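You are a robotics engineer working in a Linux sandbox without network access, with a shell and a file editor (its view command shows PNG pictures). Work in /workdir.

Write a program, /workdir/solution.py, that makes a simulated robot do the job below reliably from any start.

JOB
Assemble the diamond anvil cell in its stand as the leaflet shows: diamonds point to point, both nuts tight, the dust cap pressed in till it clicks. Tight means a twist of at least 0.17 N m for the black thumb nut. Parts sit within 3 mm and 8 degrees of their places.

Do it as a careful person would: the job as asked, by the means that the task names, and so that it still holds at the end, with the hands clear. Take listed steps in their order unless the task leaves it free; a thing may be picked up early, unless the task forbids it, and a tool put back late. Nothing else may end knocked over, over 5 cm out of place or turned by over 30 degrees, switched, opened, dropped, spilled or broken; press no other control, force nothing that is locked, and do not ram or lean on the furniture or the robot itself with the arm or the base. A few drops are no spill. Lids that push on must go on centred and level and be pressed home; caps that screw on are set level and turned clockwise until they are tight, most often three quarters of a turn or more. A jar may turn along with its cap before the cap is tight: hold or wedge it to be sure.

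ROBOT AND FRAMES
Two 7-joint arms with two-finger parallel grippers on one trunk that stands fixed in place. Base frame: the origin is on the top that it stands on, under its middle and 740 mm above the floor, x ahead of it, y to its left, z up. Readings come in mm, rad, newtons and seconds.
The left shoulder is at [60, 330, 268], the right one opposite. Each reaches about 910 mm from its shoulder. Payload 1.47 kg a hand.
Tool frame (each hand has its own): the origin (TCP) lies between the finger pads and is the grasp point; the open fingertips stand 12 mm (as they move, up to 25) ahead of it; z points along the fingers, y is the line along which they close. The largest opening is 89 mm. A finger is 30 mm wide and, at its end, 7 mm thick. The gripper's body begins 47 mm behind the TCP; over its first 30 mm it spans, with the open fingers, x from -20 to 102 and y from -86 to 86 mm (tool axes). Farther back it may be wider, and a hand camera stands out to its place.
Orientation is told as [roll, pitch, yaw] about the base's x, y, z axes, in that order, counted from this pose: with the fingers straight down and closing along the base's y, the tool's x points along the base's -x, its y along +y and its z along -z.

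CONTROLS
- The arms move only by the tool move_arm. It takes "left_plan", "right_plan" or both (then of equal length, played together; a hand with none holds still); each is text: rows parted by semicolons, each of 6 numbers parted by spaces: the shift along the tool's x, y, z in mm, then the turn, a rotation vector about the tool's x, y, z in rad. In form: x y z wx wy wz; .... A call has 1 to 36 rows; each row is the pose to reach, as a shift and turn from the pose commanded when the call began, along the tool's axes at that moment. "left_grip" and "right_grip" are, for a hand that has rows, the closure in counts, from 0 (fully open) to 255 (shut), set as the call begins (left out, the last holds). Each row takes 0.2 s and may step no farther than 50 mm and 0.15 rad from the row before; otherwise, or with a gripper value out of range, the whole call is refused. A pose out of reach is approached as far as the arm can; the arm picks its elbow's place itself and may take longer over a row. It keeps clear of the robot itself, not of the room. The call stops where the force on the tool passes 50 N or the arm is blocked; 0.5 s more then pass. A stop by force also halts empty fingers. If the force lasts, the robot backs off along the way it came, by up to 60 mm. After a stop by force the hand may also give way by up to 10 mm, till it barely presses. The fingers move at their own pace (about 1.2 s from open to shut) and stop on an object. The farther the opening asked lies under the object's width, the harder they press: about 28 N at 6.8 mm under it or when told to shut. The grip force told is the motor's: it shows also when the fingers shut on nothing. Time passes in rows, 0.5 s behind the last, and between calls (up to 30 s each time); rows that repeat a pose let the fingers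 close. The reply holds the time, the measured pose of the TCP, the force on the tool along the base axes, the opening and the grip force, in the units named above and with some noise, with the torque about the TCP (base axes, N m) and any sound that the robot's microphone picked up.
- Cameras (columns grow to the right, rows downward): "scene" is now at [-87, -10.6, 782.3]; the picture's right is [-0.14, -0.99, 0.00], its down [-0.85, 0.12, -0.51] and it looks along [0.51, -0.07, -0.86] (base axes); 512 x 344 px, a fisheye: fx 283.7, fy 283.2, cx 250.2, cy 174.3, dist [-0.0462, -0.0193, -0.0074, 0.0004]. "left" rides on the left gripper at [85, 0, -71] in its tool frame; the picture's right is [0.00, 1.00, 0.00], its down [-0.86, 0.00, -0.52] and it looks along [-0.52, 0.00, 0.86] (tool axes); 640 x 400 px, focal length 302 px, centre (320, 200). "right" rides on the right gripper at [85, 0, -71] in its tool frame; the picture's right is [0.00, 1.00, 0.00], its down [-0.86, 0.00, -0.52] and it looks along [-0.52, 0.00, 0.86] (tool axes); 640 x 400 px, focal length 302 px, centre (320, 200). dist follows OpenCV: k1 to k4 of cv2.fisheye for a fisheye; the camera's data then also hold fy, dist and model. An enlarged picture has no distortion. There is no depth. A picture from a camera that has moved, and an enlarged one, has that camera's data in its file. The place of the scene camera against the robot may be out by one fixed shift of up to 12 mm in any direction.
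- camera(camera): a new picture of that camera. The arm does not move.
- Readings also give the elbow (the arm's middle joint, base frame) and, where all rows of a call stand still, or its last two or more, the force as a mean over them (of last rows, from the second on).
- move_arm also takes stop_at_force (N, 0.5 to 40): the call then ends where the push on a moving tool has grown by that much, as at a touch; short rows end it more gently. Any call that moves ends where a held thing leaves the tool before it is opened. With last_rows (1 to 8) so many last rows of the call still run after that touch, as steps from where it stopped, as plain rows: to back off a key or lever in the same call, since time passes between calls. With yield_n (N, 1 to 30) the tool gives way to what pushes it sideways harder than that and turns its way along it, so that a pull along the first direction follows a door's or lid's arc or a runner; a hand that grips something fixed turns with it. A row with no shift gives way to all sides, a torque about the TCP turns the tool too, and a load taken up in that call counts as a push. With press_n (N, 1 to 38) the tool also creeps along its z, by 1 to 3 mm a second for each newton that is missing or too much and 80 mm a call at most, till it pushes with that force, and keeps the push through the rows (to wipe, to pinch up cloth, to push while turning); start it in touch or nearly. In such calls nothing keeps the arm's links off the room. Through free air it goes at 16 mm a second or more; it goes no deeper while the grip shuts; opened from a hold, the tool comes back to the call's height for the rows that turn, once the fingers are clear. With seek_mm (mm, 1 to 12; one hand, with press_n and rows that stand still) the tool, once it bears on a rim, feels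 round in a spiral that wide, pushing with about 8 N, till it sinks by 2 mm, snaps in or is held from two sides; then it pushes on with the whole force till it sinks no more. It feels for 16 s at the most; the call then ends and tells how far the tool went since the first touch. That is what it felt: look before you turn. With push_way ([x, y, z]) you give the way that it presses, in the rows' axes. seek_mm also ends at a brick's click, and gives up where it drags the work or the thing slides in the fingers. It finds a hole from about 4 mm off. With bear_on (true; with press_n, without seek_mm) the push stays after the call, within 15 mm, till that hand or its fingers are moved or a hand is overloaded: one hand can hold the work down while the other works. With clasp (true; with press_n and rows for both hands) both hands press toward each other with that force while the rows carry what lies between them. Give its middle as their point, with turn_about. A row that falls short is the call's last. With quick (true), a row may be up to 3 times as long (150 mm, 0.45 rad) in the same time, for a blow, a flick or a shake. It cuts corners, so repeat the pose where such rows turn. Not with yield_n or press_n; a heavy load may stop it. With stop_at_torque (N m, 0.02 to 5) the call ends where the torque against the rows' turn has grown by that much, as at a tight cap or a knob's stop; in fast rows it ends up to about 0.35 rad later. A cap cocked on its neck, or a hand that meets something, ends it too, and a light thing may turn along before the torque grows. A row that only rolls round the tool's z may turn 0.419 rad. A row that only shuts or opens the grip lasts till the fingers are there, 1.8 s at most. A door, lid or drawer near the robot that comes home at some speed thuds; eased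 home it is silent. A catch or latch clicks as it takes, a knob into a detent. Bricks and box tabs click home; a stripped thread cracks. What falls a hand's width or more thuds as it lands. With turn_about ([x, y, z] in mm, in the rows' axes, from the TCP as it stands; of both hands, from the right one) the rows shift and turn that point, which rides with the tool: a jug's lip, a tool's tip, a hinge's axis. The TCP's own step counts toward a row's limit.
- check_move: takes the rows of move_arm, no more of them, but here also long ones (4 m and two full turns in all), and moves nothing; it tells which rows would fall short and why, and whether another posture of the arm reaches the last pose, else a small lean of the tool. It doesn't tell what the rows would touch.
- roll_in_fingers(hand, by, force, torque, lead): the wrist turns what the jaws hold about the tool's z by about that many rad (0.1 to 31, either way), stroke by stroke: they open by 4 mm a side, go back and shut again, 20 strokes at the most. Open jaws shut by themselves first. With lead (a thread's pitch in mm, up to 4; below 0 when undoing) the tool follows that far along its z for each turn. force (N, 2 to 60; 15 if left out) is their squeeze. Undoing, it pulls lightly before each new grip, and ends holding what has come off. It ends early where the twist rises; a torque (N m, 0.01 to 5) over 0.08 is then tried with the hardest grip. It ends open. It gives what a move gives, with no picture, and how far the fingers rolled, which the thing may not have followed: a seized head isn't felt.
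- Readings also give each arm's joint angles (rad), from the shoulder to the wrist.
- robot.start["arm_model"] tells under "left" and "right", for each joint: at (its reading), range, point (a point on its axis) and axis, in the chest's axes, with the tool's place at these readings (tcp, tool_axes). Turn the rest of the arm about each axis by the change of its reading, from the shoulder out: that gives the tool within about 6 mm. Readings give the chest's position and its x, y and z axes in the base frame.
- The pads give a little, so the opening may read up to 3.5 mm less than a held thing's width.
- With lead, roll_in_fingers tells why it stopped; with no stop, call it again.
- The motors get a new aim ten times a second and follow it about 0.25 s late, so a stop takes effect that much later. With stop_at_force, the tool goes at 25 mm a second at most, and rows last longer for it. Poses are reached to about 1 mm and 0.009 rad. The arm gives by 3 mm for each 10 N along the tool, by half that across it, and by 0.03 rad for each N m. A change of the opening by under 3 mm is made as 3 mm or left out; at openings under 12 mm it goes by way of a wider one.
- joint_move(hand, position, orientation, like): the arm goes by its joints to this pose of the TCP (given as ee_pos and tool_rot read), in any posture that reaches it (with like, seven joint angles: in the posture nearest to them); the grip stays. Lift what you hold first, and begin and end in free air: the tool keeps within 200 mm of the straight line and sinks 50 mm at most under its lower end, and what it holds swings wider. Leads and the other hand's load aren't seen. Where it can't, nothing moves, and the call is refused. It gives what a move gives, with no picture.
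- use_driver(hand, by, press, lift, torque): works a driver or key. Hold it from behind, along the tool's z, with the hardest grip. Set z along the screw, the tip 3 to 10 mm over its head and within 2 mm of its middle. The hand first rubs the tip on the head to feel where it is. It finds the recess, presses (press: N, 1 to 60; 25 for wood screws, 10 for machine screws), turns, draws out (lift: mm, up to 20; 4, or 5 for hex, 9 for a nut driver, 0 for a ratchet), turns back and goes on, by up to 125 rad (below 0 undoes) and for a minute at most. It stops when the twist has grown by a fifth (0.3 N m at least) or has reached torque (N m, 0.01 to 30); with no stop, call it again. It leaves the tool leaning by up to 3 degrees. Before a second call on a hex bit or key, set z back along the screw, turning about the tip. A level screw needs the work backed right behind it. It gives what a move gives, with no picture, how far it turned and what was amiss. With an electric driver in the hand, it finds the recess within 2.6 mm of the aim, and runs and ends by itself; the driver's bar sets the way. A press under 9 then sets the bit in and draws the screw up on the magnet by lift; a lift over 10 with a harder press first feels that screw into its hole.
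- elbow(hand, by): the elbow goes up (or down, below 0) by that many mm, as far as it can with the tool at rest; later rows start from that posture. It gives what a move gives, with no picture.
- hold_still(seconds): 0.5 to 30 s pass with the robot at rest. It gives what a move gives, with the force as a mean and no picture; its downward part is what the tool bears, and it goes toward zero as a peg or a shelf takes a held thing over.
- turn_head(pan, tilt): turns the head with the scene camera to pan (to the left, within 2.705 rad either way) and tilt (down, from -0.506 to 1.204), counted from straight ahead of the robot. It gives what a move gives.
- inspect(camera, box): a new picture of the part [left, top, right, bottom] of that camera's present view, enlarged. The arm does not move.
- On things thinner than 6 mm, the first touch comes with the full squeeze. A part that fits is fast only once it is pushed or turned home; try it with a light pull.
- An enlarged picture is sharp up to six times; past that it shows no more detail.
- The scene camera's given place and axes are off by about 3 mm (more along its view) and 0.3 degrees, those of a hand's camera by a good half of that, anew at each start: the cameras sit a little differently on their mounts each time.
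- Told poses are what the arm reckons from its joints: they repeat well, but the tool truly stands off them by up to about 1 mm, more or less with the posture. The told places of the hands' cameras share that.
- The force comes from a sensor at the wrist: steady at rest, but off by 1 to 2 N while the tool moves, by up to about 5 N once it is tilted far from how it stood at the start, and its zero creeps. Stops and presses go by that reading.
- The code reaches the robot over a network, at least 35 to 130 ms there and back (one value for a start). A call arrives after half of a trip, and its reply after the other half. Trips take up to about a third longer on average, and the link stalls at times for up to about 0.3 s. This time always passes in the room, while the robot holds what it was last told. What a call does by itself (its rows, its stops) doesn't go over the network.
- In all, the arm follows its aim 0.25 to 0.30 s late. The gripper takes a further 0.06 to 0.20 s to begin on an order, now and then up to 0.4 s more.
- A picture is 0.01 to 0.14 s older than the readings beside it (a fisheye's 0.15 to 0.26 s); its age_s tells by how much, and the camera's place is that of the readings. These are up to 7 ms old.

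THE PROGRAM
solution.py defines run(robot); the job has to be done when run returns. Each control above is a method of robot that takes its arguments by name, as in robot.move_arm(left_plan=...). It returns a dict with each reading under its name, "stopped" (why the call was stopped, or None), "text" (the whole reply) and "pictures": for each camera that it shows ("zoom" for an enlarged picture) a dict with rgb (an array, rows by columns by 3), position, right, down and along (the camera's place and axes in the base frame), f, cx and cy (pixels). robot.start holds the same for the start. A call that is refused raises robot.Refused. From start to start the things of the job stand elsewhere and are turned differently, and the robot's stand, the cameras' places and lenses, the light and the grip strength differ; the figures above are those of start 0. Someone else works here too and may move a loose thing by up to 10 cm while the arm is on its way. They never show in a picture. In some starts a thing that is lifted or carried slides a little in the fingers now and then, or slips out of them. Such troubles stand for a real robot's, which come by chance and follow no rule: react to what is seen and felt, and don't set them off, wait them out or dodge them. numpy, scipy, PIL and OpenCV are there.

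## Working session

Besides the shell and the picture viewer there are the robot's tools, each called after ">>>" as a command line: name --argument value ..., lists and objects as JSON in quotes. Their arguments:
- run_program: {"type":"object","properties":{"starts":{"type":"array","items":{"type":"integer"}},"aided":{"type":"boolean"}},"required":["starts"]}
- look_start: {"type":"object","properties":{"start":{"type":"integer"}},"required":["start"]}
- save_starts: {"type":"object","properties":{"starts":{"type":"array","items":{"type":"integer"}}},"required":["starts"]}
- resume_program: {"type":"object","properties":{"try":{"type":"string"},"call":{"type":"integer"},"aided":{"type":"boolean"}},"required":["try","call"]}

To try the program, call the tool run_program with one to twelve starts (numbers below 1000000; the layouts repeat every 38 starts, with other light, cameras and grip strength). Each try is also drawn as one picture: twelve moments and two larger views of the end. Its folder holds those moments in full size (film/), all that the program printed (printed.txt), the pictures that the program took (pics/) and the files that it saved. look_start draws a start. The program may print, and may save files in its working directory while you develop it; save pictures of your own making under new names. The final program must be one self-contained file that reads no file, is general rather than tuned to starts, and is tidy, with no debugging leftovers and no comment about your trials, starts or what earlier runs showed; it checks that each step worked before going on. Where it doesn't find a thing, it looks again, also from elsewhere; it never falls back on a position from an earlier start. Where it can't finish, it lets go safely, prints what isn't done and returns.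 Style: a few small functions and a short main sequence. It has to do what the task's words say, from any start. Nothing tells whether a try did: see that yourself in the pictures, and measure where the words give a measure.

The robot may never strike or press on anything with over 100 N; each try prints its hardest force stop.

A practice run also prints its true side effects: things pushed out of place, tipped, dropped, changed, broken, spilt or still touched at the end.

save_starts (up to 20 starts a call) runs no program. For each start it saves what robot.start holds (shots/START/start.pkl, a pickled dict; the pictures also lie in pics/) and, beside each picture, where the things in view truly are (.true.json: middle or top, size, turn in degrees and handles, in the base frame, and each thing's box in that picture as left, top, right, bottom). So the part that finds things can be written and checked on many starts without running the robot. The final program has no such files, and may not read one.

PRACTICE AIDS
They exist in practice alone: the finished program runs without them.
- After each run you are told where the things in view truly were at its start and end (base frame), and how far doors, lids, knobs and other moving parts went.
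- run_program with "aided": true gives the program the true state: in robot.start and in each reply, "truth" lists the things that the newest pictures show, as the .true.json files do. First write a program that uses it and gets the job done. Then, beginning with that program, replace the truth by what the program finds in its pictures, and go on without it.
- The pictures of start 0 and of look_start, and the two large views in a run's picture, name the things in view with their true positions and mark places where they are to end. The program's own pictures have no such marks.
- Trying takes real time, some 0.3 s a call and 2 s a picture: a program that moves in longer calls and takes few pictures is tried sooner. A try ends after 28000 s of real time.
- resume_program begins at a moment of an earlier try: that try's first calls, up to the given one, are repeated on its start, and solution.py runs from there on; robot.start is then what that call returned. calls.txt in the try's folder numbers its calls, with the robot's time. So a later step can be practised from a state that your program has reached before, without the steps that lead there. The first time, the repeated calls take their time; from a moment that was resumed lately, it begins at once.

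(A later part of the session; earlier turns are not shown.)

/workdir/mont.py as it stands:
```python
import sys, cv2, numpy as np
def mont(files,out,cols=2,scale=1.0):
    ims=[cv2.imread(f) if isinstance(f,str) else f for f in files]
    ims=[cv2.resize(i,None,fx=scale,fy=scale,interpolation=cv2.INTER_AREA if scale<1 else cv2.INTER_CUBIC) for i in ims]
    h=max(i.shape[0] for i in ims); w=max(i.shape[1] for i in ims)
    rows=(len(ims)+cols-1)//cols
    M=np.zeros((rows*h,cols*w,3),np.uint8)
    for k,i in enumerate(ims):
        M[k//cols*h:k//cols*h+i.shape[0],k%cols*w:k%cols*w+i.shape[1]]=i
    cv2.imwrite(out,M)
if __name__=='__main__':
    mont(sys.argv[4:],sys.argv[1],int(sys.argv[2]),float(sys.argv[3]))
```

```bash
cd /workdir && cat ev sm lg; echo; for s in 18 0; do echo "=== $s"; grep -n '!!\|step \|DROP\|drop' runs/034_start$s/log.txt | cut -c1-200 | head -90; done
```

```text
#!/bin/bash
# ev RUN_startS from_pattern nlines : compact log
W=${W:-150} /workdir/lg $1 "$2" | grep -v "'sf': 40" | sed -E "s/ real [0-9]+ cpu.*//; s/ t [0-9.]+$//; s/(-> [A-Z]+ .*) \|.*/\1/; s/None \|.*/None/; s/examine /ex /; s/F \[([^]]*)\]//" | head -${3:-30}
#!/bin/bash
# summary of a batch: steps tried, troubles
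for d in /workdir/runs/$1_start*; do echo "$(basename $d): $(grep '^== step' $d/log.txt | awk '{print $3}' | uniq -c | awk '{printf "%s ", $1}') | $(grep -c 'Not done' $d/log.txt) undone | $(tail -1 $d/log.txt | cut -c1-60)"; done
#!/bin/bash
sed -n "/$2/,\$p" /workdir/runs/$1/log.txt | sed -E "s/move_arm //; s/stop_at_force/sf/; s/ +/ /g; s/; the commanded[^']*//; s/,? ?'(hardest press|stops so far)[^}]*//; s/\{\}//g; s/(right|left) hand would fall short: [^(]*//; s/'stopped': //; s/the (right|left) tool went since the first touch/went/" | awk '/^ no:/{n++; if(n>1) next} !/^ no:/{if(n>1) print " (" n " no)"; n=0} {print}' | cut -c1-${W:-170}

=== 18
32:== step 0 STUDDED call 140 t 272.3 real 448 cpu 91
43:== step 0 STUDDED call 162 t 314.1 real 503 cpu 92
45:== step 1 ROCKER call 168 t 320.1 real 510 cpu 94
56:== step 1 ROCKER call 190 t 362.5 real 561 cpu 103
58:== step 2 ANVIL call 196 t 368.7 real 568 cpu 105
65:  DROP at [ 321.4 -216.4   96.7]
66:!! diamond anvil: the right arm dropped
71:== step 1 ROCKER call 243 t 445.3 real 658 cpu 122
73:== step 2 ANVIL call 249 t 461.9 real 672 cpu 123
80:== step 2 ANVIL call 272 t 503.3 real 720 cpu 129
88:== step 2 ANVIL call 297 t 543.2 real 762 cpu 134
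96:== step 2 ANVIL call 325 t 589.9 real 810 cpu 140
107:== step 2 ANVIL call 351 t 628.0 real 846 cpu 143
109:== step 3 GASKET call 360 t 641.2 real 860 cpu 145
120:== step 3 GASKET call 385 t 679.7 real 906 cpu 149
122:== step 4 ANVIL call 391 t 686.2 real 914 cpu 151
133:== step 4 ANVIL call 416 t 724.2 real 957 cpu 155
135:== step 5 PIN call 422 t 730.0 real 965 cpu 156
145:  DROP at [ 345.4 -112.6  128.3]
146:!! guide pin: the right arm dropped
154:== step 5 PIN call 497 t 874.5 real 1171 cpu 212
162:== step 5 PIN call 516 t 930.9 real 1248 cpu 229
164:!! guide pin: it is not in sight
173:== step 4 ANVIL call 585 t 1091.6 real 1489 cpu 300
175:== step 5 PIN call 592 t 1101.8 real 1498 cpu 302
186:== step 5 PIN call 617 t 1138.9 real 1542 cpu 306
188:== step 6 PIN call 623 t 1146.7 real 1550 cpu 307
189:!! guide pin: it is not in sight
198:== step 6 PIN call 687 t 1282.8 real 1707 cpu 355
199:!! guide pin: it is not in sight
208:== step 6 PIN call 743 t 1408.9 real 1867 cpu 416
209:!! guide pin: it is not in sight
216:== step 4 ANVIL call 788 t 1514.9 real 1986 cpu 452
218:== step 5 PIN call 797 t 1533.6 real 2003 cpu 453
220:== step 6 PIN call 804 t 1543.6 real 2014 cpu 454
222:!! guide pin: it is not in sight
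231:== step 6 PIN call 869 t 1688.0 real 2192 cpu 520
232:!! guide pin: it is not in sight
241:== step 6 PIN call 931 t 1825.1 real 2339 cpu 566
242:!! guide pin: it is not in sight
251:== step 6 PIN call 990 t 1961.4 real 2509 cpu 630
252:!! guide pin: it is not in sight
261:== step 6 PIN call 1053 t 2099.1 real 2667 cpu 682
262:!! guide pin: it is not in sight
271:== step 6 PIN call 1112 t 2232.6 real 2821 cpu 742
272:!! guide pin: it is not in sight
281:== step 6 PIN call 1175 t 2368.8 real 2957 cpu 786
282:!! guide pin: it is not in sight
291:== step 6 PIN call 1236 t 2502.9 real 3107 cpu 846
292:!! guide pin: it is not in sight
299:== step 4 ANVIL call 1282 t 2611.5 real 3215 cpu 882
301:== step 5 PIN call 1291 t 2629.4 real 3228 cpu 883
303:== step 6 PIN call 1298 t 2639.2 real 3237 cpu 884
305:!! guide pin: it is not in sight
314:== step withdraw PIN call 1362 t 2783.4 real 3401 cpu 953
315:!! Not done: place guide pin
316:!! Not done: place drilled platen
317:!! Not done: place spring stack
318:!! Not done: place spring stack
319:!! Not done: place thumb nut
320:!! Not done: place thumb nut
321:!! Not done: tighten thumb nut
322:!! Not done: tighten thumb nut
323:!! Not done: place dust cap
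324:!! Not done: press home dust cap
=== 0
32:== step 0 STUDDED call 139 t 268.8 real 437 cpu 91
43:== step 0 STUDDED call 163 t 315.5 real 482 cpu 93
45:!! SHIFT
46:== step 1 ROCKER call 170 t 327.6 real 493 cpu 94
54:!! brass rocker: the stand is not where it was
60:== step 1 ROCKER call 208 t 398.1 real 581 cpu 102
73:== step 1 ROCKER call 232 t 445.2 real 644 cpu 105
75:== step 2 ANVIL call 238 t 452.0 real 654 cpu 107
82:  DROP at [ 282.3 -159.2   70.2]
83:!! diamond anvil: the right arm dropped
88:== step 1 ROCKER call 285 t 529.3 real 736 cpu 123
90:== step 2 ANVIL call 291 t 545.2 real 748 cpu 125
101:== step 2 ANVIL call 313 t 579.9 real 786 cpu 128
103:== step 3 GASKET call 319 t 586.3 real 792 cpu 129
114:== step 3 GASKET call 342 t 623.9 real 838 cpu 133
116:== step 4 ANVIL call 348 t 630.3 real 845 cpu 135
127:== step 4 ANVIL call 370 t 666.2 real 886 cpu 139
129:== step 5 PIN call 376 t 672.4 real 893 cpu 140
139:  DROP at [379.6 -68.5 153.3]
140:!! guide pin: the right arm dropped
145:== step 4 ANVIL call 427 t 759.0 real 991 cpu 157
147:== step 5 PIN call 433 t 767.8 real 1001 cpu 158
158:== step 5 PIN call 455 t 801.9 real 1039 cpu 161
160:== step 6 PIN call 461 t 808.0 real 1047 cpu 162
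172:  DROP at [322.8 -71.3 182.5]
173:!! guide pin: the right arm dropped
183:== step 6 PIN call 536 t 967.7 real 1279 cpu 226
184:!! guide pin: it is not in sight
193:== step 6 PIN call 590 t 1099.6 real 1488 cpu 289
194:!! guide pin: it is not in sight
203:== step 6 PIN call 641 t 1229.4 real 1654 cpu 347
204:!! guide pin: it is not in sight
213:== step 6 PIN call 699 t 1359.4 real 1797 cpu 393
214:!! guide pin: it is not in sight
223:== step 6 PIN call 752 t 1488.2 real 1946 cpu 445
224:!! guide pin: it is not in sight
233:== step 6 PIN call 805 t 1613.2 real 2101 cpu 498
234:!! guide pin: it is not in sight
243:== step 6 PIN call 856 t 1739.6 real 2247 cpu 553
244:!! guide pin: it is not in sight
253:== step 6 PIN call 909 t 1867.0 real 2387 cpu 603
254:!! guide pin: it is not in sight
263:== step 6 PIN call 963 t 1993.2 real 2536 cpu 657
264:!! guide pin: it is not in sight
273:== step 6 PIN call 1015 t 2122.8 real 2686 cpu 709
274:!! guide pin: it is not in sight
283:== step 6 PIN call 1066 t 2251.3 real 2826 cpu 759
284:!! guide pin: it is not in sight
292:== step 4 ANVIL call 1115 t 2357.5 real 2940 cpu 801
294:== step 5 PIN call 1121 t 2372.9 real 2950 cpu 803
296:== step withdraw PIN call 1127 t 2382.1 real 2958 cpu 804
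297:!! Not done: place guide pin
298:!! Not done: place drilled platen
299:!! Not done: place spring stack
300:!! Not done: place spring stack
301:!! Not done: place thumb nut
302:!! Not done: place thumb nut
303:!! Not done: tighten thumb nut
304:!! Not done: tighten thumb nut
305:!! Not done: place dust cap
306:!! Not done: press home dust cap
```

```bash
cd /workdir && sed -n 135,215p runs/034_start18/log.txt | cut -c1-260; ls runs/034_start18 | head -30; cat runs/034_start18/printed.txt | tail -20
```

```text
== step 5 PIN call 422 t 730.0 real 965 cpu 156
  examine k43 [ 347.3 -253.4   38.2] -> PIN [ 347.3 -253.4   38.5] t0 h-0 err [0.3 0.6 0.5] true t0 | PIN:74/0.86 PIN:74/0.86 PIN:74/0.86
    take_hold right cost -0.2 [ 347.3 -253.4   81.7] lean [0. 0.] yaw -172  hold phi 0 at [ 0.   0.  43.2] w8 direct True 1s
      #434 move_arm {'stop_at_force': 5} [347.6, -253.1, 81.3] F [-0.1, 0.4, 0.0] w 13.9 {}
      #436 move_arm {'stop_at_force': 40} [347.4, -253.2, 106.5] F [-0.2, 0.2, -0.3] w 8.2 {}
    insert right cost 0.3 [ 345.1 -112.2   94.8] lean [0.1 0.1] yaw 169  0s
    insert right cost 3.2 [ 320.  -206.7  120. ] lean [0. 0.] yaw 169  0s
  in hand k44 [ 0.2 -0.3  0.8] [-0.2  0.6  0. ] err [ 0.1 -0.   0.1] true t1 PIN:35/0.81
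  stand k45 [0.2 0.1 0. ] 0.05
    insert right cost -0.1 [ 345.4 -112.6   95.6] lean [0.5 0.7] yaw 169  0s
  DROP at [ 345.4 -112.6  128.3]
!! guide pin: the right arm dropped
-- survey PIN call 445 t 761.9 real 1001 cpu 160
look round k46
  examine k47 [ 344.9 -111.6   56. ] -> None | PIN:18/0.50x PIN:41/0.52x PIN:-6/0.31x
  examine k48 [ 344 -160   24] -> None | PIN:3/0.38x PIN:13/0.41x PIN:13/0.41x
  examine k49 [ 326 -104   24] -> None | PIN:29/0.57x PIN:7/0.38x PIN:7/0.38x
  examine k50 [342   4   7] -> None | PIN:-10/0.28x PIN:-12/0.30x PIN:-12/0.30x
  examine k51 [ 353.7 -126.1   35. ] -> PIN [ 324.8 -118.6   39.5] t81 h-158 err [2.8 3.4 4.5] true t90 | PIN:14/0.50x PIN:65/0.67
== step 5 PIN call 497 t 874.5 real 1171 cpu 212
  examine k52 [ 324.8 -118.6   39.5] -> PIN [ 321.6 -122.4   34.8] t88 h-155 err [-0.4 -0.4 -0.2] true t90 | PIN:14/0.48x PIN:119/0.84 PIN:119/0.84 PIN:46/0.55x
    take_hold right cost 28.4 [ 314.8 -107.5   53.4] lean [-13.6  -6.3] yaw -65  hold phi 90 at [-11.   -0.   22.2] w60 direct False 2s
      #508 move_arm {'stop_at_force': 5} [315.1, -107.5, 53.1] F [-0.2, 0.4, 0.4] w 66.6 {}
      #510 move_arm {'stop_at_force': 4} [314.9, -106.9, 78.0] F [0.0, 0.0, -0.2] w 59.8 {}
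    set_down right cost 18.1 [ 203.6 -154.5   25.2] lean [-3.5  3.5] yaw -135  3s
      #513 move_arm {'stop_at_force': 4} [203.8, -154.4, 30.5] F [-0.2, 0.2, -0.1] w 59.8 {}
      #514 move_arm {'stop_at_force': 3} [203.5, -153.4, 24.9] F [0.0, 0.2, 0.3] w 59.8 {'stopped': 'touch'}
== step 5 PIN call 516 t 930.9 real 1248 cpu 229
  examine k53 [ 193.9 -162.8    3.6] -> None | PIN:-8/0.30x PIN:59/0.59x PIN:-13/0.30x
!! guide pin: it is not in sight
-- survey PIN call 523 t 940.0 real 1267 cpu 238
look round k54
  examine k55 [ 344.9 -111.7   56. ] -> None | PIN:7/0.47x PIN:-6/0.32x PIN:-12/0.27x
  examine k56 [ 192 -164    7] -> None | PIN:-8/0.31x PIN:24/0.50x
  examine k57 [ 353.6 -126.1   35. ] -> None | PIN:21/0.54x PIN:15/0.43x
  examine k58 [ 315.9 -139.3   35. ] -> None | PIN:-11/0.25x PIN:-3/0.34x
  examine k59 [ 347.4 -253.6   12. ] -> None | PIN:-4/0.32x PIN:-17/0.27x PIN:-17/0.27x
  examine k60 [ 351.  -301.5   12. ] -> None | PIN:85/0.91 PIN:85/0.91
== step 4 ANVIL call 585 t 1091.6 real 1489 cpu 300
  examine k61 [ 334.7 -132.7   61. ] -> ANVIL [ 334.9 -133.    61.9] t179 h-160 err [-0.1  0.  -0.1] true t180 | ANVIL:56/0.62 ANVIL:56/0.62
== step 5 PIN call 592 t 1101.8 real 1498 cpu 302
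  examine k62 [ 351.  -301.2   38.3] -> PIN [ 350.9 -301.3   38.1] t0 h0 err [-0.1  0.7  0.1] true t0 | PIN:74/0.86 PIN:74/0.86 PIN:74/0.86
    take_hold right cost -0.2 [ 350.9 -301.3   81.3] lean [0. 0.] yaw -174  hold phi 0 at [ 0.   0.  43.2] w8 direct True 2s
      #604 move_arm {'stop_at_force': 5} [351.5, -301.2, 81.4] F [0.4, 0.5, 0.0] w 14.3 {}
      #606 move_arm {'stop_at_force': 40} [351.5, -301.1, 106.5] F [0.0, 0.4, -0.4] w 8.2 {}
    insert right cost 0.2 [ 345.2 -111.8   95. ] lean [0.1 0.3] yaw 169  0s
    insert right cost 4.2 [ 320.7 -206.4  120. ] lean [0. 0.] yaw 169  0s
  in hand k63 [ 0.1 -0.1  0.3] [-0.3  0.3  0. ] err [-0.3  0.2 -0.6] true t0 PIN:35/0.81
  stand k64 [-0.3 -0.3  0. ] -0.42
    insert right cost 0.1 [ 345.2 -112.4   95.2] lean [0.4 0.5] yaw 169  0s
      #615 move_arm {'stop_at_force': 4} [345.2, -112.5, 95.2] F [0.3, 0.2, 0.1] w 8.2 {'stopped': 'touch'}
== step 5 PIN call 617 t 1138.9 real 1542 cpu 306
  examine k65 [ 344.9 -112.1   52. ] -> PIN [ 344.7 -112.1   52.6] t0 h169 err [-0.3 -0.1  0.6] true t0 | PIN:62/0.75 PIN:62/0.75 PIN:63/0.76
== step 6 PIN call 623 t 1146.7 real 1550 cpu 307
!! guide pin: it is not in sight
-- survey PIN call 623 t 1146.7 real 1550 cpu 307
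look round k66
  examine k67 [ 324.3 -153.4   56. ] -> None | PIN:8/0.50x PIN:33/0.54x PIN:-15/0.25x
  examine k68 [ 344 -162   24] -> None | PIN:5/0.39x PIN:0/0.35x
  examine k69 [344   2   7] -> None | PIN:-11/0.28x PIN:-15/0.28x PIN:-15/0.28x
  examine k70 [182  56  14] -> None | PIN:-20/0.22x PIN:68/0.62x
  examine k71 [ 204 -342   14] -> None | PIN:-4/0.32x PIN:-39/0.19x
  examine k72 [416 134   7] -> None | PIN:-37/0.13x PIN:12/0.40x
== step 6 PIN call 687 t 1282.8 real 1707 cpu 355
!! guide pin: it is not in sight
-- survey PIN call 687 t 1282.8 real 1707 cpu 355
look round k73
  examine k74 [ 324.5 -153.4   56. ] -> None | PIN:5/0.48x PIN:21/0.43x PIN:-14/0.25x
  examine k75 [ 194 -164    7] -> None | PIN:-10/0.29x PIN:41/0.52x
  examine k76 [ 324 -104   24] -> None | PIN:7/0.39x PIN:9/0.41x
  examine k77 [ 353.4 -125.7   35. ] -> None | PIN:26/0.68x PIN:28/0.51x
  examine k78 [ 315.7 -139.    35. ] -> None | PIN:9/0.49x PIN:14/0.42x
  examine k79 [ 347.4 -253.6   12. ] -> None | PIN:-4/0.32x PIN:-19/0.26x PIN:-19/0.26x
== step 6 PIN call 743 t 1408.9 real 1867 cpu 416
!! guide pin: it is not in sight
-- survey PIN call 743 t 1408.9 real 1867 cpu 416
look round k80
  examine k81 [ 324.5 -153.7   56. ] -> None | PIN:1/0.37x PIN:27/0.52x PIN:-9/0.29x
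  examine k82 [ 344 -162   24] -> None | PIN:3/0.38x PIN:58/0.71x
  examine k83 [ 351.  -301.5   12. ] -> None | PIN:-13/0.26x PIN:-24/0.23x PIN:-24/0.23x
  examine k84 [184  42  14] -> PIN [174.8  49.6  12. ] t91 h-82 err [-16.2 216.6   8. ] true t90 | PIN:9/0.41x PIN:70/0.64
calls.txt
film
film.png
k_001_over.pkl
k_002_ex.pkl
k_003_ex.pkl
k_004_ex.pkl
k_005_ex.pkl
k_006_ex.pkl
k_007_ex.pkl
k_008_ex.pkl
k_009_ex.pkl
k_010_ex.pkl
k_011_ex.pkl
k_012_ex.pkl
k_013_ex.pkl
k_014_ex.pkl
k_015_ex.pkl
k_016_held.pkl
k_017_stand.pkl
k_018_ex.pkl
k_019_ex.pkl
k_020_held.pkl
k_021_stand.pkl
k_022_ex.pkl
k_023_ex.pkl
k_024_over.pkl
k_025_ex.pkl
k_026_ex.pkl
k_027_ex.pkl
```

```bash
cd /workdir && cat src/h_survey.py
```

```text
# ---------------------------------------------------------------- finding things

def find_stand(bench, views):
    match = find_level(STAND, [view.without(bench.boards, 0) for view in views], (290, -60), 230, PI / 2)
    if match.share < 0.5:
        raise Trouble("the stand is not in sight")
    turned_round = bench.stand is not None and match.pose[:3, 0] @ bench.stand[:3, 0] < 0
    bench.stand = match.pose @ spin(PI * turned_round)


def calibrate(bench, arm):
    centre, views = bench.stand[:3, 3] + 25 * UP, []
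    for swing, distance, slant in ((-2.6, 210, 0.3), (-1.75, 320, 0.55), (-0.9, 210, 0.5), (0, 320, 0.25),
                                   (0.9, 210, 0.3), (1.75, 320, 0.55), (2.6, 210, 0.5)):
        bench.travel(arm, bench.choose(Option(-share - way / 600, arm, viewpoint(centre, way, arm.outward(centre) + share * swing, slant), None)
                                       for share, way in product((1, 0.75, 0.5, 0), (distance, 210))).pose)
        views.append(arm.view(centre, 62))
    bench.stand = fit_mount(arm, views, bench.stand)


def find_furniture(bench, views):
    """The two boards, and the things round the bench that the hands must keep off."""
    found = bench.cell

    def add(solid, centre, reach, swing):
        match = find_level(solid, [view.without(found, 0) for view in views], centre[:2], reach, swing)
        found.append(Thing(solid, match.pose))
        return [found[-1]] if match.share > 0.35 else []

    boards = add(ANVIL_BOARD, (300, -270), 150, 0.3) + add(PLATEN_BOARD, (300, 100), 160, 0.4)
    if len(boards) < 2:
        raise Trouble("the boards are not in sight")
    basket = add(BASKET, apply(boards[0].pose, (170, 610, 0)), 70, 0.4)
    leaflet = [Thing(LEAFLET, rim.pose) for rim in add(LEAFLET_RIM, apply(boards[0].pose, (175, 230, 0)), 70, 0.3)]
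    bench.boards, bench.scenery = boards, [*basket, *leaflet, Thing(CART, boards[0].pose), Thing(ROBOT, pose())]


def table_colour(bench, views):
    plans = [view.without(bench.boards + bench.scenery + bench.cell).plan(np.array([250, -50, 0.0]), 160, 4) for view in views]
    return np.median(np.concatenate([colours[seen] for colours, seen in plans]), 0)


def follow_stand(bench, views):
    """Bring the stand's pose up to date, by its guides or by the uppermost platen in it."""
    mark = ([Thing(GUIDES, pose())] + [step for step in bench.done if step.solid in PLATENS])[-1]
    guess = shifted(bench.stand, -bench.stand[2, 3] * UP) @ mark.pose
    match = best(fit(mark.solid, views, guess, slack, (5, 5, 0.02, 1e-5, 1e-5, 0.1)) for slack in (1, 3))
    if match.share < 0.5:
        raise Trouble("the stand is not where it was")
    bench.stand = match.pose @ inv(mark.pose)
    bench.remap()


def examine(bench, solids, point, expected=None):
    """Look closely for a part of one of these kinds that is not known yet."""
    half, reach = (28, 9) if KINDS[solids[0]].colours else (62, 15)
    views = bench.look(point, half)
    matches = [find_part(solid, views, point, reach) for solid in solids]
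    perch = np.array([*point[:2], bench.ground.height(point, 5) + 7])
    if 6 < perch[2] - point[2] < 30 and not any(convincing(match, views) for match in matches):
        matches += [find_part(solid, views, perch, reach) for solid in solids if solid is not PIN]
    if expected is not None:
        matches.append(fit(solids[0], views, expected, 1))
    matches += [fit(solid, views, best(matches).pose, 1) for solid in solids if solid in PLATENS]
    match = best(m for m in matches if convincing(m, views))
    if match and not any(t.solid is match.solid and norm(t.at - match.pose[:3, 3]) < 6 for t in bench.loose + bench.cell):
        return Thing(match.solid, match.pose)


def blobs(bench, views, colours):
    """Small patches of these colours, plainest first."""
    points, share = bench.ground.drape(views, lambda view: blots(view, bench.boards + bench.cell, colours)
                                       * (0.4 + 0.6 * view.without(bench.scenery).clear))
    ring = ndimage.percentile_filter(share, 80, footprint=disc(11) - np.pad(disc(10), 1))
    return [point for value, point in peaks(ndimage.gaussian_filter(share - 0.9 * ring, 2), points, 12, 20) if value > 0.08]


def strays(bench, views, size):
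    """Patches of about this size whose edges were not there at first, then ones that the ground does not explain."""
    known = bench.loose + bench.cell[1:] + bench.scenery
    (points, now), (_, before) = (bench.ground.drape([view.without(known, 1) for view in seen], texture)
                                  for seen in (views, bench.first_views))
    steps = ndimage.morphological_gradient(bench.ground.height(points), 7) > 0
    for usual, count in (before, 3), (steps * 1.0, 6):
        odd = ndimage.gaussian_filter(np.maximum(now - ndimage.grey_dilation(usual, 3), 0), size / 8)
        yield [point for value, point in peaks(odd, points, count, 20 + size / 2) if value > 2.4 / size]


def hunches(bench, views, solid):
    """Points at which a part may lie, likeliest first."""
    new, odd = strays(bench, views, 24 if KINDS[solid].colours else 60)
    views = [view.without(bench.loose + [t for t in bench.cell if not t.solid.blocks]) for view in views]
    if solid is PIN:
        in_cell = [apply(bench.stand, (s * 20, 0, 35)) for s in SIDES if bench.done]
        yield from [*new, *in_cell, *apply(bench.boards[0].pose, [(*holder, 12) for holder in PIN_HOLDERS]), *odd]
    elif solid in PLATENS:
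        hidden = bench.scenery + bench.cell
        for _ in range(6):
            views = [view.without(hidden) for view in views]
            T = search(DRILLED, views, attitudes(DRILLED), np.array([280.0, 60, 4]), 240, [-4, 0, 4], 2.5)[0]
            hidden = [Thing(DRILLED, T)]
            yield from [T[:3, 3], *new]
    else:
        coloured = blobs(bench, views, KINDS[solid].colours)
        yield from coloured[:2] + new + coloured[2:] + odd


def take_stock(bench, views):
    """Look for every part that is still needed and whose place is not known."""
    def missing(solid):
        return sum(s.solid is solid for s in STEPS) > sum(t.solid is solid for t in bench.done + bench.loose)

    def untried(point):
        known = [part.at for part in bench.loose]
        known += [at for when, kinds, at in bench.examined if kinds == family and bench.surveys - when < 2]
        return all(norm(point - at) > 13 for at in known)

    small = CAP, ROCKER, GASKET, SPRING, NUT, ANVIL
    if bench.loose + bench.done and missing(bench.step.solid):
        bench.add(examine(bench, [bench.step.solid], bench.seat[:3, 3] + 4 * UP, bench.seat))
    for family in PLATENS, (PIN,), small:
        for solid in filter(missing, family):
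            for point in islice(filter(untried, hunches(bench, views, solid)), 5):
                bench.examined.append((bench.surveys, family, point))
                if part := examine(bench, family, point):
                    bench.examined.pop()
                    bench.add(part)
                if not missing(solid):
                    break


def doubt_cell(bench):
    """Untick the parts that stand free in the open cell, so that they are looked at again."""
    covered = any(apart(part.at, bench.stand[:3, 3]) < 40 for part in bench.loose) or bench.closed
    if not covered and any(part.solid is bench.step.solid for part in bench.loose):
        for step in [s for s in STEPS[1:5] if s in bench.done][-1:] + [s for s in bench.done if s.solid is PIN]:
            bench.done.remove(step)
            bench.add(Thing(step.solid, bench.stand @ step.pose))


def survey(bench):
    empty_hands(bench)
    views = bench.look_round()
    find_stand(bench, views)
    if not bench.boards:
        for arm in reversed(bench.arms):
            calibrate(bench, arm)
        find_furniture(bench, views)
        bench.first_views = views
        for arm in bench.arms:
            arm.white = table_colour(bench, [view for view in views if view.arm is arm])
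    bench.remap()
    take_stock(bench, views)
    doubt_cell(bench)
    bench.lost = False


def next_part(bench):
    """The loose part that suits the present step best, freshly seen from near by."""
    def effort(part):
        upended = 0 if part.solid in EITHER_WAY_UP else tilt(part.pose @ bench.step.pose)
        return apart(part.at, bench.seat[:3, 3]) > 60, round(upended / 0.2), apart(part.at, bench.seat[:3, 3])

    part = min((part for part in bench.loose if part.solid is bench.step.solid), key=effort, default=None)
    if part:
        bench.loose.remove(part)
        bench.remap()
        part = examine(bench, [part.solid], part.at, part.pose)
    if not part:
        raise Trouble("it is not in sight")
    return part
```

```bash
cd /workdir && cat kv2.py t32.py; cat src/d_vision.py
```

```text
# usage: kv2.py RUN start:n ... : raw kept views
from dev import *
ims=[]
for a in sys.argv[2:]:
    s,n=a.split(':'); d=K(sys.argv[1]+'_start'+s,int(n))
    for v in d['views']: ims.append(draw(v,[],gamma=.7)[:,110:530])
mont(ims,'v/a.png',4,1)
from dev import *
ims=[]
for a in sys.argv[1:]:
    r,n=a.split(':'); d=K(r.replace('_','_start'),int(n)); m=find_pin(d['views'],d['point'])
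    t=min([x for x in d['truth'] if 'pin' in x['name'] and 'size' in x],key=lambda x:norm(m.pose[:3,3]-x['centre']))
    print(a,m.pose[:3,3]-t['centre'],m.pose[:3,2],t['tilt'],'%.0f %.2f'%(m.score,m.share),np.degrees(np.arccos(np.prod([unit(v.camera[:3,3]-d['point']) for v in d['views']],0).sum())))
    for v in d['views']: ims.append(draw(v,[(PIN,m.pose)],gamma=.7)[30:370,140:500])
mont(ims,'v/a.png',4,1)

# ---------------------------------------------------------------- seeing

class View:
    """A picture from an arm's camera, with the things that stand in its way."""

    def __init__(self, picture, arm):
        self.rgb, self.arm = picture["rgb"].astype(np.float32), arm
        self.f, self.middle = picture["f"], np.array([picture["cx"], picture["cy"]]) - 0.5
        self.told = pose(picture["position"])
        self.told[:3, :3] = Rotation.from_matrix(np.transpose([picture[k] for k in ("right", "down", "along")])).as_matrix()
        self.blockers = []
        self.clear = np.pad(np.ones(np.subtract(self.rgb.shape[:2], 8), np.uint8), 4)

    @property
    def camera(self):
        return self.told @ self.arm.mount

    def project(self, points):
        p = apply(inv(self.camera), points)
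        return self.middle + self.f * p[..., :2] / np.maximum(p[..., 2:], 1)

    def sample(self, pixels, image=None):
        flat = pixels.reshape(len(pixels), -1, 2).astype(np.float32)
        found = cv2.remap(self.rgb if image is None else image, flat, None, cv2.INTER_LINEAR,
                          borderMode=cv2.BORDER_REPLICATE)
        return found.reshape(*pixels.shape[:-1], *found.shape[2:])

    def outline(self, points):
        """The pixels that the hull of these points takes up."""
        hull = cv2.convexHull(self.project(points).clip(-3e4, 3e4).round().astype(np.int32))
        return cv2.fillConvexPoly(np.zeros_like(self.clear), hull, 1) > 0

    def without(self, things, grown=3):
        """The same view with these things masked out."""
        view = copy.copy(self)
        for piece in [p for thing in things for p in thing.pieces(grown)]:
            view.clear = view.clear * ~self.outline(piece)
        return view

    def covers(self, points):
        pixels = self.project(points).clip(0, np.subtract(self.clear.shape[::-1], 1)).astype(int)
        return self.clear[pixels[..., 1], pixels[..., 0]] > 0

    def shows(self, points):
        """Which of these points lie in the picture, with nothing known in front of them."""
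        seen = self.covers(points)
        for thing in self.blockers:
            back = inv(thing.pose)
            seen &= ~thing.solid.hides(apply(back, points), apply(back, self.camera[:3, 3]), np.r_[1:20:2, 20:100:5])
        return seen

    def edges(self, solid, T):
        """The solid's visible pieces of edge, in its own frame."""
        edges = solid.edges(apply(inv(T), self.camera[:3, 3]))
        return edges[self.shows(apply(T, edges[:, [0, 7]].reshape(-1, 3))).reshape(-1, 2).all(1)]

    def plan(self, centre, half, cell):
        """The picture as it falls on a level grid, and which of the grid's points it covers."""
        points, blur = grid(centre, half, cell), 0.4 * cell * self.f / norm(self.camera[:3, 3] - centre)
        return self.sample(self.project(points), cv2.GaussianBlur(self.rgb, (0, 0), blur)), self.covers(points)

    def tints(self):
        """Redness, blueness and lightness of each pixel, against the table's colour."""
        r, g, b = np.moveaxis(np.log(cv2.GaussianBlur(self.rgb, (0, 0), 0.8) / self.arm.white + 0.08), -1, 0)
        return np.stack([r - g, b - g, (r + g + b) / 3], -1)


def edge_maps(image, seen):
    """How plainly an edge runs across each of eight directions at each pixel, below 0 where there is none."""
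    image = cv2.GaussianBlur(np.log(image + 15), (0, 0), 0.7)
    down, across = np.gradient(image, axis=(0, 1))
    slopes = [norm(down * np.cos(a) + across * np.sin(a), axis=-1) for a in np.arange(8) * PI / 8]
    maps = [np.maximum(slopes[k] - slopes[k - 4], 0) for k in range(8)]
    return np.array([(m / (m + 0.06) - 0.25) * seen for m in maps], np.float32)


def search(solid, views, turns, centre, reach, rises, cell, face=None):
    """For each rotation the place near centre where the solid's edges match best, best first."""
    n, middle = round(reach / cell), centre + (face or solid.face) * UP
    half = reach + 1.5 * norm(solid.creases, axis=-1).max() + 2 * max(np.abs(rises))
    maps = [edge_maps(*view.plan(middle, half, cell)) for view in views]
    size, found = maps[0].shape[1], []
    for turn in turns:
        T, total = moved_to(turn, centre), 0
        for view, m in zip(views, maps):
            eye = view.camera[:3, 3] - middle
            points = apply(T, solid.edges(apply(inv(T), eye + middle))[:, 1::2]) - middle
            flat = (eye + (points - eye) * eye[2] / (eye[2] - points[..., 2:]))[..., :2] / cell
            steady = abs(points[..., 2]) * reach < 2 * cell * eye[2]
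            run = np.gradient(flat, axis=1)[steady]
            way = np.round(np.arctan2(run[:, 0], -run[:, 1]) * 8 / PI).astype(int) % 8
            slides = np.round(np.outer(rises, -eye[:2] / eye[2]) / cell).astype(int)
            k = n + np.abs(slides).max()
            at = np.clip(np.round(flat[steady]).astype(int) + size // 2 - k, 0, size - 2 * k - 1)
            windows = np.lib.stride_tricks.sliding_window_view(m, (2 * k + 1,) * 2, (1, 2))
            score = np.tensordot(norm(run, axis=1).astype(np.float32) * cell, windows[way, at[:, 0], at[:, 1]], 1)
            total = total + np.array([score[a:a + 2 * n + 1, b:b + 2 * n + 1] for a, b in slides + k - n])
        z, x, y = np.unravel_index(total.argmax(), total.shape)
        found.append((total.max(), shifted(T, ((x - n) * cell, (y - n) * cell, rises[z]))))
    return [T for _, T in sorted(found, key=lambda f: -f[0])]


def match_edges(view, points, slack):
    """Look across each piece of edge for the real one: its normal, how far off it lies (px) and how plain it is."""
    pixels = view.project(points)
    scale = view.f / norm(points.mean((0, 1)) - view.camera[:3, 3])
    normals = unit(np.gradient(pixels, axis=1))[..., ::-1] * (1, -1)
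    steps = np.arange(-np.ceil(5 * slack * scale) - 8, np.ceil(5 * slack * scale) + 9) / 2
    colours = view.sample(pixels[:, :, None] + steps[:, None] * normals[:, :, None]).mean(1)
    width = max(1.6, 0.5 * slack * scale)
    slope = norm(ndimage.gaussian_filter1d(colours, width, axis=1, order=1, mode="nearest"), axis=-1) * (width + 2)
    contrast = slope / (ndimage.gaussian_filter1d(colours.mean(-1), 2 * width, axis=1, mode="nearest") + 15)
    plain = (contrast ** 2 / (contrast ** 2 + 0.05 ** 2))[:, 1:-1]
    left, mid, right = slope[:, :-2], slope[:, 1:-1], slope[:, 2:]
    offsets = steps[1:-1] + 0.25 * (right - left) / np.maximum(2 * mid - left - right, 1e-6)
    merit = (mid > left) & (mid >= right)
    merit = merit * plain * np.exp(-0.5 * (offsets / max(slack * scale, 0.9)) ** 2)
    best = merit.argmax(1)[:, None]
    merit, offsets = np.take_along_axis(merit, best, 1)[:, 0], np.take_along_axis(offsets, best, 1)[:, 0]
    return normals[:, 3:5].mean(1), np.where(merit > 0, offsets, 0), merit, norm(pixels[:, 7] - pixels[:, 0], axis=1) / scale


def nudged(T, step):
    """A pose shifted by step[:3] and turned about its own origin by step[3:], along the base's axes."""
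    return moved_to(pose(turn=step[3:]) @ T, T[:3, 3] + step[:3])


def edge_equations(view, solid, T, slack):
    """Weighted linear equations for a nudge of the solid and of the camera, and the edges' merits and lengths."""
    points = apply(T, view.edges(solid, T))
    if len(points) < 3:
        return np.zeros((0, 13)), np.zeros(0), np.zeros(0)
    normals, offsets, merit, lengths = match_edges(view, points, slack)
    mid = points[:, 3:5].mean(1)
    p = apply(inv(view.camera), mid)
    own = view.f / p[:, 2:] * np.c_[normals, -(normals * p[:, :2]).sum(1) / p[:, 2]]
    pull = own @ view.camera[:3, :3].T
    rows = np.c_[pull, np.cross(mid - T[:3, 3], pull), -own, -np.cross(p, own), offsets]
    return rows * (np.sqrt(merit) * p[:, 2] / view.f / max(slack, 0.1))[:, None], merit, lengths


Match = namedtuple("Match", "solid pose score share")
LOOSE, LEVEL = (5, 5, 5, 0.5, 0.5, 0.5), (20, 20, 0.005, 1e-5, 1e-5, 0.2)


def fit(solid, views, T, slack=0.8, free=LOOSE):
    """Draw a pose onto the pictures' edges, from about slack away; free is how far it may shift and turn."""
    moved, stiff = np.zeros(6), np.diag(1 / np.square(free))
    for s in [*np.geomspace(slack, 0.15, 7), 0.12, 0.12]:
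        rows, merit, lengths = map(np.concatenate, zip(*[edge_equations(v, solid, T, s) for v in views]))
        step = np.linalg.solve(rows[:, :6].T @ rows[:, :6] + stiff, rows[:, :6].T @ rows[:, 12] - stiff @ moved)
        T, moved = nudged(T, step), moved + step
    return Match(solid, T, (merit - 0.35) @ lengths, merit @ lengths / max(lengths.sum(), 1))


def best(matches):
    return max(matches, key=lambda match: match.score, default=None)


def fit_mount(arm, views, T):
    """Work out where a camera truly sits on its hand, from views all round the stand. Gives the stand's pose."""
    arm.mount = pose()
    moved, stiff = np.zeros(12), np.diag(1 / np.square([*LEVEL, 3, 3, 3, 0.005, 0.005, 0.005]))
    for slack in [*np.geomspace(3, 0.15, 14), 0.12, 0.12]:
        rows, merit, lengths = map(np.concatenate, zip(*[edge_equations(v, GUIDES, T, slack) for v in views]))
        step = np.linalg.solve(rows[:, :12].T @ rows[:, :12] + stiff, rows[:, :12].T @ rows[:, 12] - stiff @ moved)
        T, moved = nudged(T, step[:6]), moved + step
        arm.mount = pose(moved[6:9], moved[9:])
    if merit @ lengths < 0.6 * lengths.sum():
        raise Trouble("the pictures of the stand do not agree")
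    return T


def find_level(solid, views, centre, reach, swing):
    """A large thing that stands on the table within reach of centre, turned by up to swing either way."""
    coarse = search(solid, views, map(spin, np.arange(-swing, swing, 0.03)), np.array([*centre, 0.0]), reach, [0], 4)
    finer = [search(solid, views, [T @ spin(a) for a in (-0.02, 0, 0.02)], T[:3, 3], 40, [0], 2.5)[0] for T in coarse[:3]]
    return best(fit(solid, views, T, 2.5, LEVEL) for T in finer)


def unlike(tints, colours):
    """Squared distance of tints from the nearest of some colours, in units of their usual spread."""
    return np.min([(((tints - colour) / (0.1, 0.1, 0.3)) ** 2).sum(-1) for colour in colours], 0)


def blots(view, things, colours):
    """For each pixel, how surely it has one of these colours instead of that of the known thing or table there."""
    tints = view.tints()
    expected = np.zeros_like(tints)
    slabs = [p for thing in things for p in thing.pieces() if np.ptp(p[:, 0]) > 40]
    for piece in sorted(slabs, key=lambda p: p[:, 2].max()):
        inside = view.outline(piece) & (view.clear > 0)
        if inside.any():
            expected[inside] = np.median(tints[inside], 0)
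    return np.clip(np.sqrt(unlike(tints, [expected])) - np.sqrt(unlike(tints, colours)), 0, 2) / 2


def texture(view):
    """For each pixel, how surely an edge runs through it."""
    slope = norm(np.gradient(view.tints(), axis=(0, 1)), axis=(0, 3))
    return slope ** 2 / (slope ** 2 + 0.04 ** 2)


def convincing(match, views):
    """Whether most of a part's edges were found, with its own colour between them. A pin's must end where it does."""
    colours, core = KINDS[match.solid].colours, Thing(match.solid, match.pose).points(-1.5)
    strength = match.score / len(views) / KINDS[match.solid].score
    sunk = any(thing.solid.contains((inv(thing.pose) @ match.pose)[:3, 3]) for thing in views[0].blockers)
    if core[:, 2].min() < -2 or strength < (0.7 if colours else 1) or sunk and match.solid is ANVIL:
        return False
    if match.solid is PIN and len(views) > 1:
        beyond = best(fit(PIN, views, along(match.pose, 30 * s), 0.15, [1e-3] * 6) for s in SIDES)
        return match.share > 0.62 and (abs(match.pose[2, 2]) > 0.95 or max(2 * beyond.score, 40 / match.share) < match.score)
    if not colours or strength > 1 and match.share > 0.66 or strength > 1.4 and match.share > 0.52:
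        return match.share > 0.52
    return match.share > 0.45 and np.mean(np.concatenate([unlike(v.tints()[v.outline(core)], colours) for v in views]) < 8) > 0.5


def attitudes(solid):
    """The rotations in which a loose part may be found."""
    if solid in PLATENS:
        return [spin(a) for a in np.arange(0, PI, 0.06)]
    return leanings(np.linspace(0, PI / 2, 7) if solid in EITHER_WAY_UP else np.linspace(0, PI, 13), 0.26)


def sharpen(solid, views, T, lean, reach):
    """The best match close to a pose, leaning from it by up to so much."""
    turns = [turn @ T for turn in leanings(np.linspace(0, lean, 5), lean / 4)]
    found = search(solid, views, turns, T[:3, 3], reach, np.linspace(-reach, reach, 11), reach / 8)
    return best(fit(solid, views, T, reach / 6) for T in found[:4])


def strips(view, centre, width, count=3):
    """The ends, as pixels, of the plainest straight strips of this width near a point. Known posts do not count."""
    clear = view.without([Thing(Solid(t.solid.turned), t.pose) for t in view.blockers if t.solid.turned], 0).clear
    scale, found = view.f / norm(centre - view.camera[:3, 3]), []
    length, across, half = np.arange(-55, 56), np.arange(-28, 28, 0.25), round(2 * width)
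    for angle in np.arange(0, PI, 0.025):
        ahead, aside = scale * spin(angle)[:2, :2]
        pixels = view.project(centre) + length[:, None, None] * ahead + across[:, None] * aside
        slope = norm(ndimage.gaussian_filter(np.log(view.sample(pixels) + 15), (2.5, 1.3, 0), (0, 1, 0)), axis=-1)
        crest = slope >= ndimage.maximum_filter1d(slope, 5)
        edges = ndimage.maximum_filter1d(crest * slope ** 2 / (slope ** 2 + 0.012 ** 2), 3)
        both = np.sqrt(edges[:, :-2 * half] * edges[:, 2 * half:])
        gain = np.cumsum(np.where(view.sample(pixels[:, half:-half], clear), both - 0.25, -0.03), 0)
        runs = gain - np.minimum.accumulate(gain)
        last, column = np.unravel_index(runs.argmax(), runs.shape)
        found.append((runs.max(), pixels[[gain[:last + 1, column].argmin(), last], column + half]))
    scores = np.array([score for score, _ in found])
    scores *= scores >= ndimage.maximum_filter1d(scores, 9, mode="wrap")
    return [found[k][1] for k in np.argsort(-scores)[:count]]


def rod(views, ends):
    """The pose of a rod from its ends in two views. They count for less along a strip than across it."""
    rows = []
    for view, pixels in zip(views, ends):
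        rays = unit(np.c_[(pixels - view.middle) / view.f, (1, 1)] @ view.camera[:3, :3].T)
        side = unit(np.cross(*rays))
        rows += [[np.r_[n, n @ view.camera[:3, 3]] for n in normals] for normals in ((side, side), 0.1 * np.cross(side, rays))]
    a, b = (np.linalg.lstsq(r[:, :3], r[:, 3], rcond=None)[0] for r in np.swapaxes(rows, 0, 1))
    return pose((a + b) / 2) @ leaning(np.arccos(unit(a - b)[2]), heading(a - b))


def find_fallen_pin(views, centre):
    """The pin's highlights look like its edges, so rough matches are slid about on the ground till the true ones take."""
    def aloft(T):
        return ground.gap(apply(T, np.outer(range(-26, 27, 2), UP)), 0) - 4.2

    def plainness(T):
        return sum((merit - 0.35) @ lengths for _, merit, lengths in (edge_equations(view, PIN, T, 0.4) for view in views))

    def slid(T):
        aside = unit(np.cross(T[:3, 2], UP))
        poses = [shifted(along(T, a), b * aside) for a, b in product(range(-18, 19, 2), np.arange(-7, 7.1, 0.7))]
        return sorted((shifted(T, -aloft(T) * UP) for T in poses), key=plainness)[-5:]

    ground = Ground(views[0].blockers)
    first, second = (strips(view, centre, KINDS[PIN].width) for view in views)
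    rough = [fit(PIN, views, rod(views, (a, b[::way])), 1) for a, b, way in product(first, second, SIDES)]
    guesses = [m.pose for m in sorted(rough, key=lambda m: 2 * abs(aloft(m.pose)) - m.score)[:2]]
    guesses += [pose(T[:3, 3]) @ leaning(PI / 2, heading(T[:3, 2])) for T in guesses]
    matches = [fit(PIN, views, T, 0.6) for guess in guesses for T in slid(guess)]
    return best(m._replace(score=m.score - 12 * max(0, abs(aloft(m.pose)) - 1.2)) for m in matches)


def find_pin(views, centre):
    """A pin that stands at a point, else one that has fallen near it."""
    turns = leanings(np.linspace(0, 0.2, 5), 0.05)
    found = search(PIN, views, turns, np.array([*centre[:2], 45]), 10, range(-17, 18), 0.7, face=20)
    match = best(fit(PIN, views, T, 1) for T in found[:8])
    return match if convincing(match, views) else find_fallen_pin(views, centre)


def find_part(solid, views, centre, reach):
    """The likeliest pose of a part within reach of a point."""
    if solid is PIN:
        return find_pin(views, centre)
    if solid in PLATENS:
        return sharpen(solid, views, search(solid, views, attitudes(solid), centre, reach, range(-9, 10, 2), 1.5)[0], 0.32, 7)
    found = search(solid, views, attitudes(solid), centre, reach, range(-9, 10), 0.5)
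    rough = best(fit(solid, views, T, 0.6) for T in found[:6])
    end_for_end = along(rough.pose, sum(KINDS[solid].band)) @ FLIP
    return best([rough, *[sharpen(solid, views, T, 0.16, 2) for T in (rough.pose, end_for_end)]])
```

```bash
cd /workdir && export OMP_NUM_THREADS=1 OPENBLAS_NUM_THREADS=1 && cat dev.py && python3 t32.py 034_18:53 034_18:56 034_18:75 034_18:84 034_18:70 034_18:82
```

```text
import glob,pickle,time,sys
from types import SimpleNamespace as NS
for _f in sorted(glob.glob('/workdir/src/[a-z]_*.py')): exec(compile(open(_f).read(),_f,'exec'))
from mont import mont
np.set_printoptions(precision=2,suppress=True,linewidth=160)
def draw(view,items=(),col=(0,255,0),gamma=.7,scale=1):
    im=(255*(view.rgb[:,:,::-1]/255)**gamma).astype('u1').copy()
    im=cv2.resize(im,None,fx=scale,fy=scale,interpolation=cv2.INTER_CUBIC)
    for solid,T in items:
        E=view.edges(solid,T)
        if len(E):
          for p in view.project(apply(T,E))[:,1::2].reshape(-1,2):
            cv2.circle(im,tuple(np.round(((p+.5)*scale-.5)*16).astype(int)),10,col,-1,cv2.LINE_AA,4)
    return im
def load(f):
    d=pickle.load(open(f,'rb')); vs=[]
    for w in d['views']:
        v=View.__new__(View); cam=w.pop('camera'); v.__dict__.update(w); v.arm=NS(mount=inv(v.told)@cam,white=w.get('white')); v.rgb=cv2.imdecode(w['png'],1).astype(np.float32); v.blockers=unpk(w.get('blk',[])); vs.append(v)
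        if 'clear' in w: v.clear=cv2.imdecode(w['clear'],0)
        else:
            v.clear=np.pad(np.ones(np.subtract(v.rgb.shape[:2], 8), np.uint8), 4)
            if 'over' in d['tag']:
                for s in SIDES: cv2.fillConvexPoly(v.clear,np.array([(320+s*a,b) for a,b in((122,248),(155,248),(290,400),(130,400),(105,320))],'i4'),0)
    d['views']=vs; d['file']=f
    return d
def loads(pattern): return [load(f) for f in sorted(glob.glob(pattern))]
def show(T): return '%s %s'%(T[:3,3],np.degrees(rotvec(T)))
def things(pattern='runs/015*'):
    M=pickle.load(open('mounts.pkl','rb')); out=[]
    for d in loads(pattern+'/k_*thing.pkl'):
        if len(d['views'])<2: continue
        d['run']=d['file'].split('/')[1]; n=d['thing']['name']; d['kind']=n.split()[0 if 'platen' in n else -1]
        for v in d['views']: v.arm.mount=M[d['run'],d['hand']][0]
        out.append(d)
    return out
def overs():
    D=loads('runs/015*/k_*over*'); M=pickle.load(open('mounts.pkl','rb')); out={}; W={}
    for l,r in zip(D[::2],D[1::2]):
        run=l['file'].split('/')[1]
        for d in (l,r):
            W[run,d['tag'][5:]]=w=np.median([v.plan(np.array([200,-50,0.]),100,4)[0] for v in d['views']],(0,1,2))
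            for v in d['views']: v.arm.mount=M[run,d['tag'][5:]][0]; v.arm.white=w
        out[run]=(l['views']+r['views'],r['truth'])
    return out,W

def unpk(l): return [Thing(globals()[n],T) for n,T in l]
def K(run,n): return load(glob.glob('/workdir/runs/%s/k_%03d_*'%(run,n))[0])
def nm(s): return [k for k,v in globals().items() if v is s and k.isupper() and len(k)>2][0]
def fake_arm(name):
    a=Arm.__new__(Arm); a.name=name; a.side=1 if name=='left' else -1; a.shoulder=np.array([60,330*a.side,268]); a.load=None; a.way_back=[]; a.pose=a.aim=PARKED[name]; a.opening=88; a.winding=0; a.raise_elbow=lambda:0; a.go=lambda *x,**k:0; a.robot=NS(check_move=lambda **k:{'text':''}); return a
def fake_bench(run,call):
    d=pickle.load(open('/workdir/runs/%s/state_%04d.pkl'%(run,call),'rb')); b=Bench.__new__(Bench)
    b.arms=[fake_arm('left'),fake_arm('right')]; b.unparked={b.arms[1]}; b.surveys=1; b.spent_grasps=[]; b.examined=[]; b.lost=False
    b.boards,b.scenery,b.loose,b.done,b.stand=unpk(d['boards']),unpk(d['scenery']),unpk(d['loose']),[STEPS[k] for k in d.get('dones',range(d['done']))],d['stand']; b.step=STEPS[d.get('step',d['done'])]; b.remap(); return b
def mk(at,lean,yaw): return pose(at,np.radians([*lean,0]))@spin(np.radians(yaw))@FLIP
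def post_str(a,T):
    P=a.posture(T); return 'span %.0f bend %.2f wound %.2f strain %.1f'%(norm(P.wrist-a.shoulder),P.bend,wrap(lean_and_yaw(T)[1]-P.easy_yaw),a.strain(T))
034_18:53 [1.   1.65 3.19] [-0.66  0.74  0.13] 90 59 0.59 40.76973569452486
034_18:56 [16.68 -2.22 22.91] [-0.08  0.5   0.86] 90 24 0.50 40.861656378795466
034_18:75 [0.   6.26 6.59] [ 0.61 -0.75 -0.26] 90 41 0.52 40.56921660017512
034_18:84 [-16.2  216.56   7.97] [ 0.15 -0.99 -0.02] 90 70 0.64 40.15656757454247
034_18:70 [-19.05 213.3    7.76] [ 0.15 -0.99 -0.01] 90 68 0.62 40.86482004485812
034_18:82 [ 12.86 -69.43 -49.16] [-0.94 -0.33 -0.  ] 0 58 0.71 40.69449939630408
```

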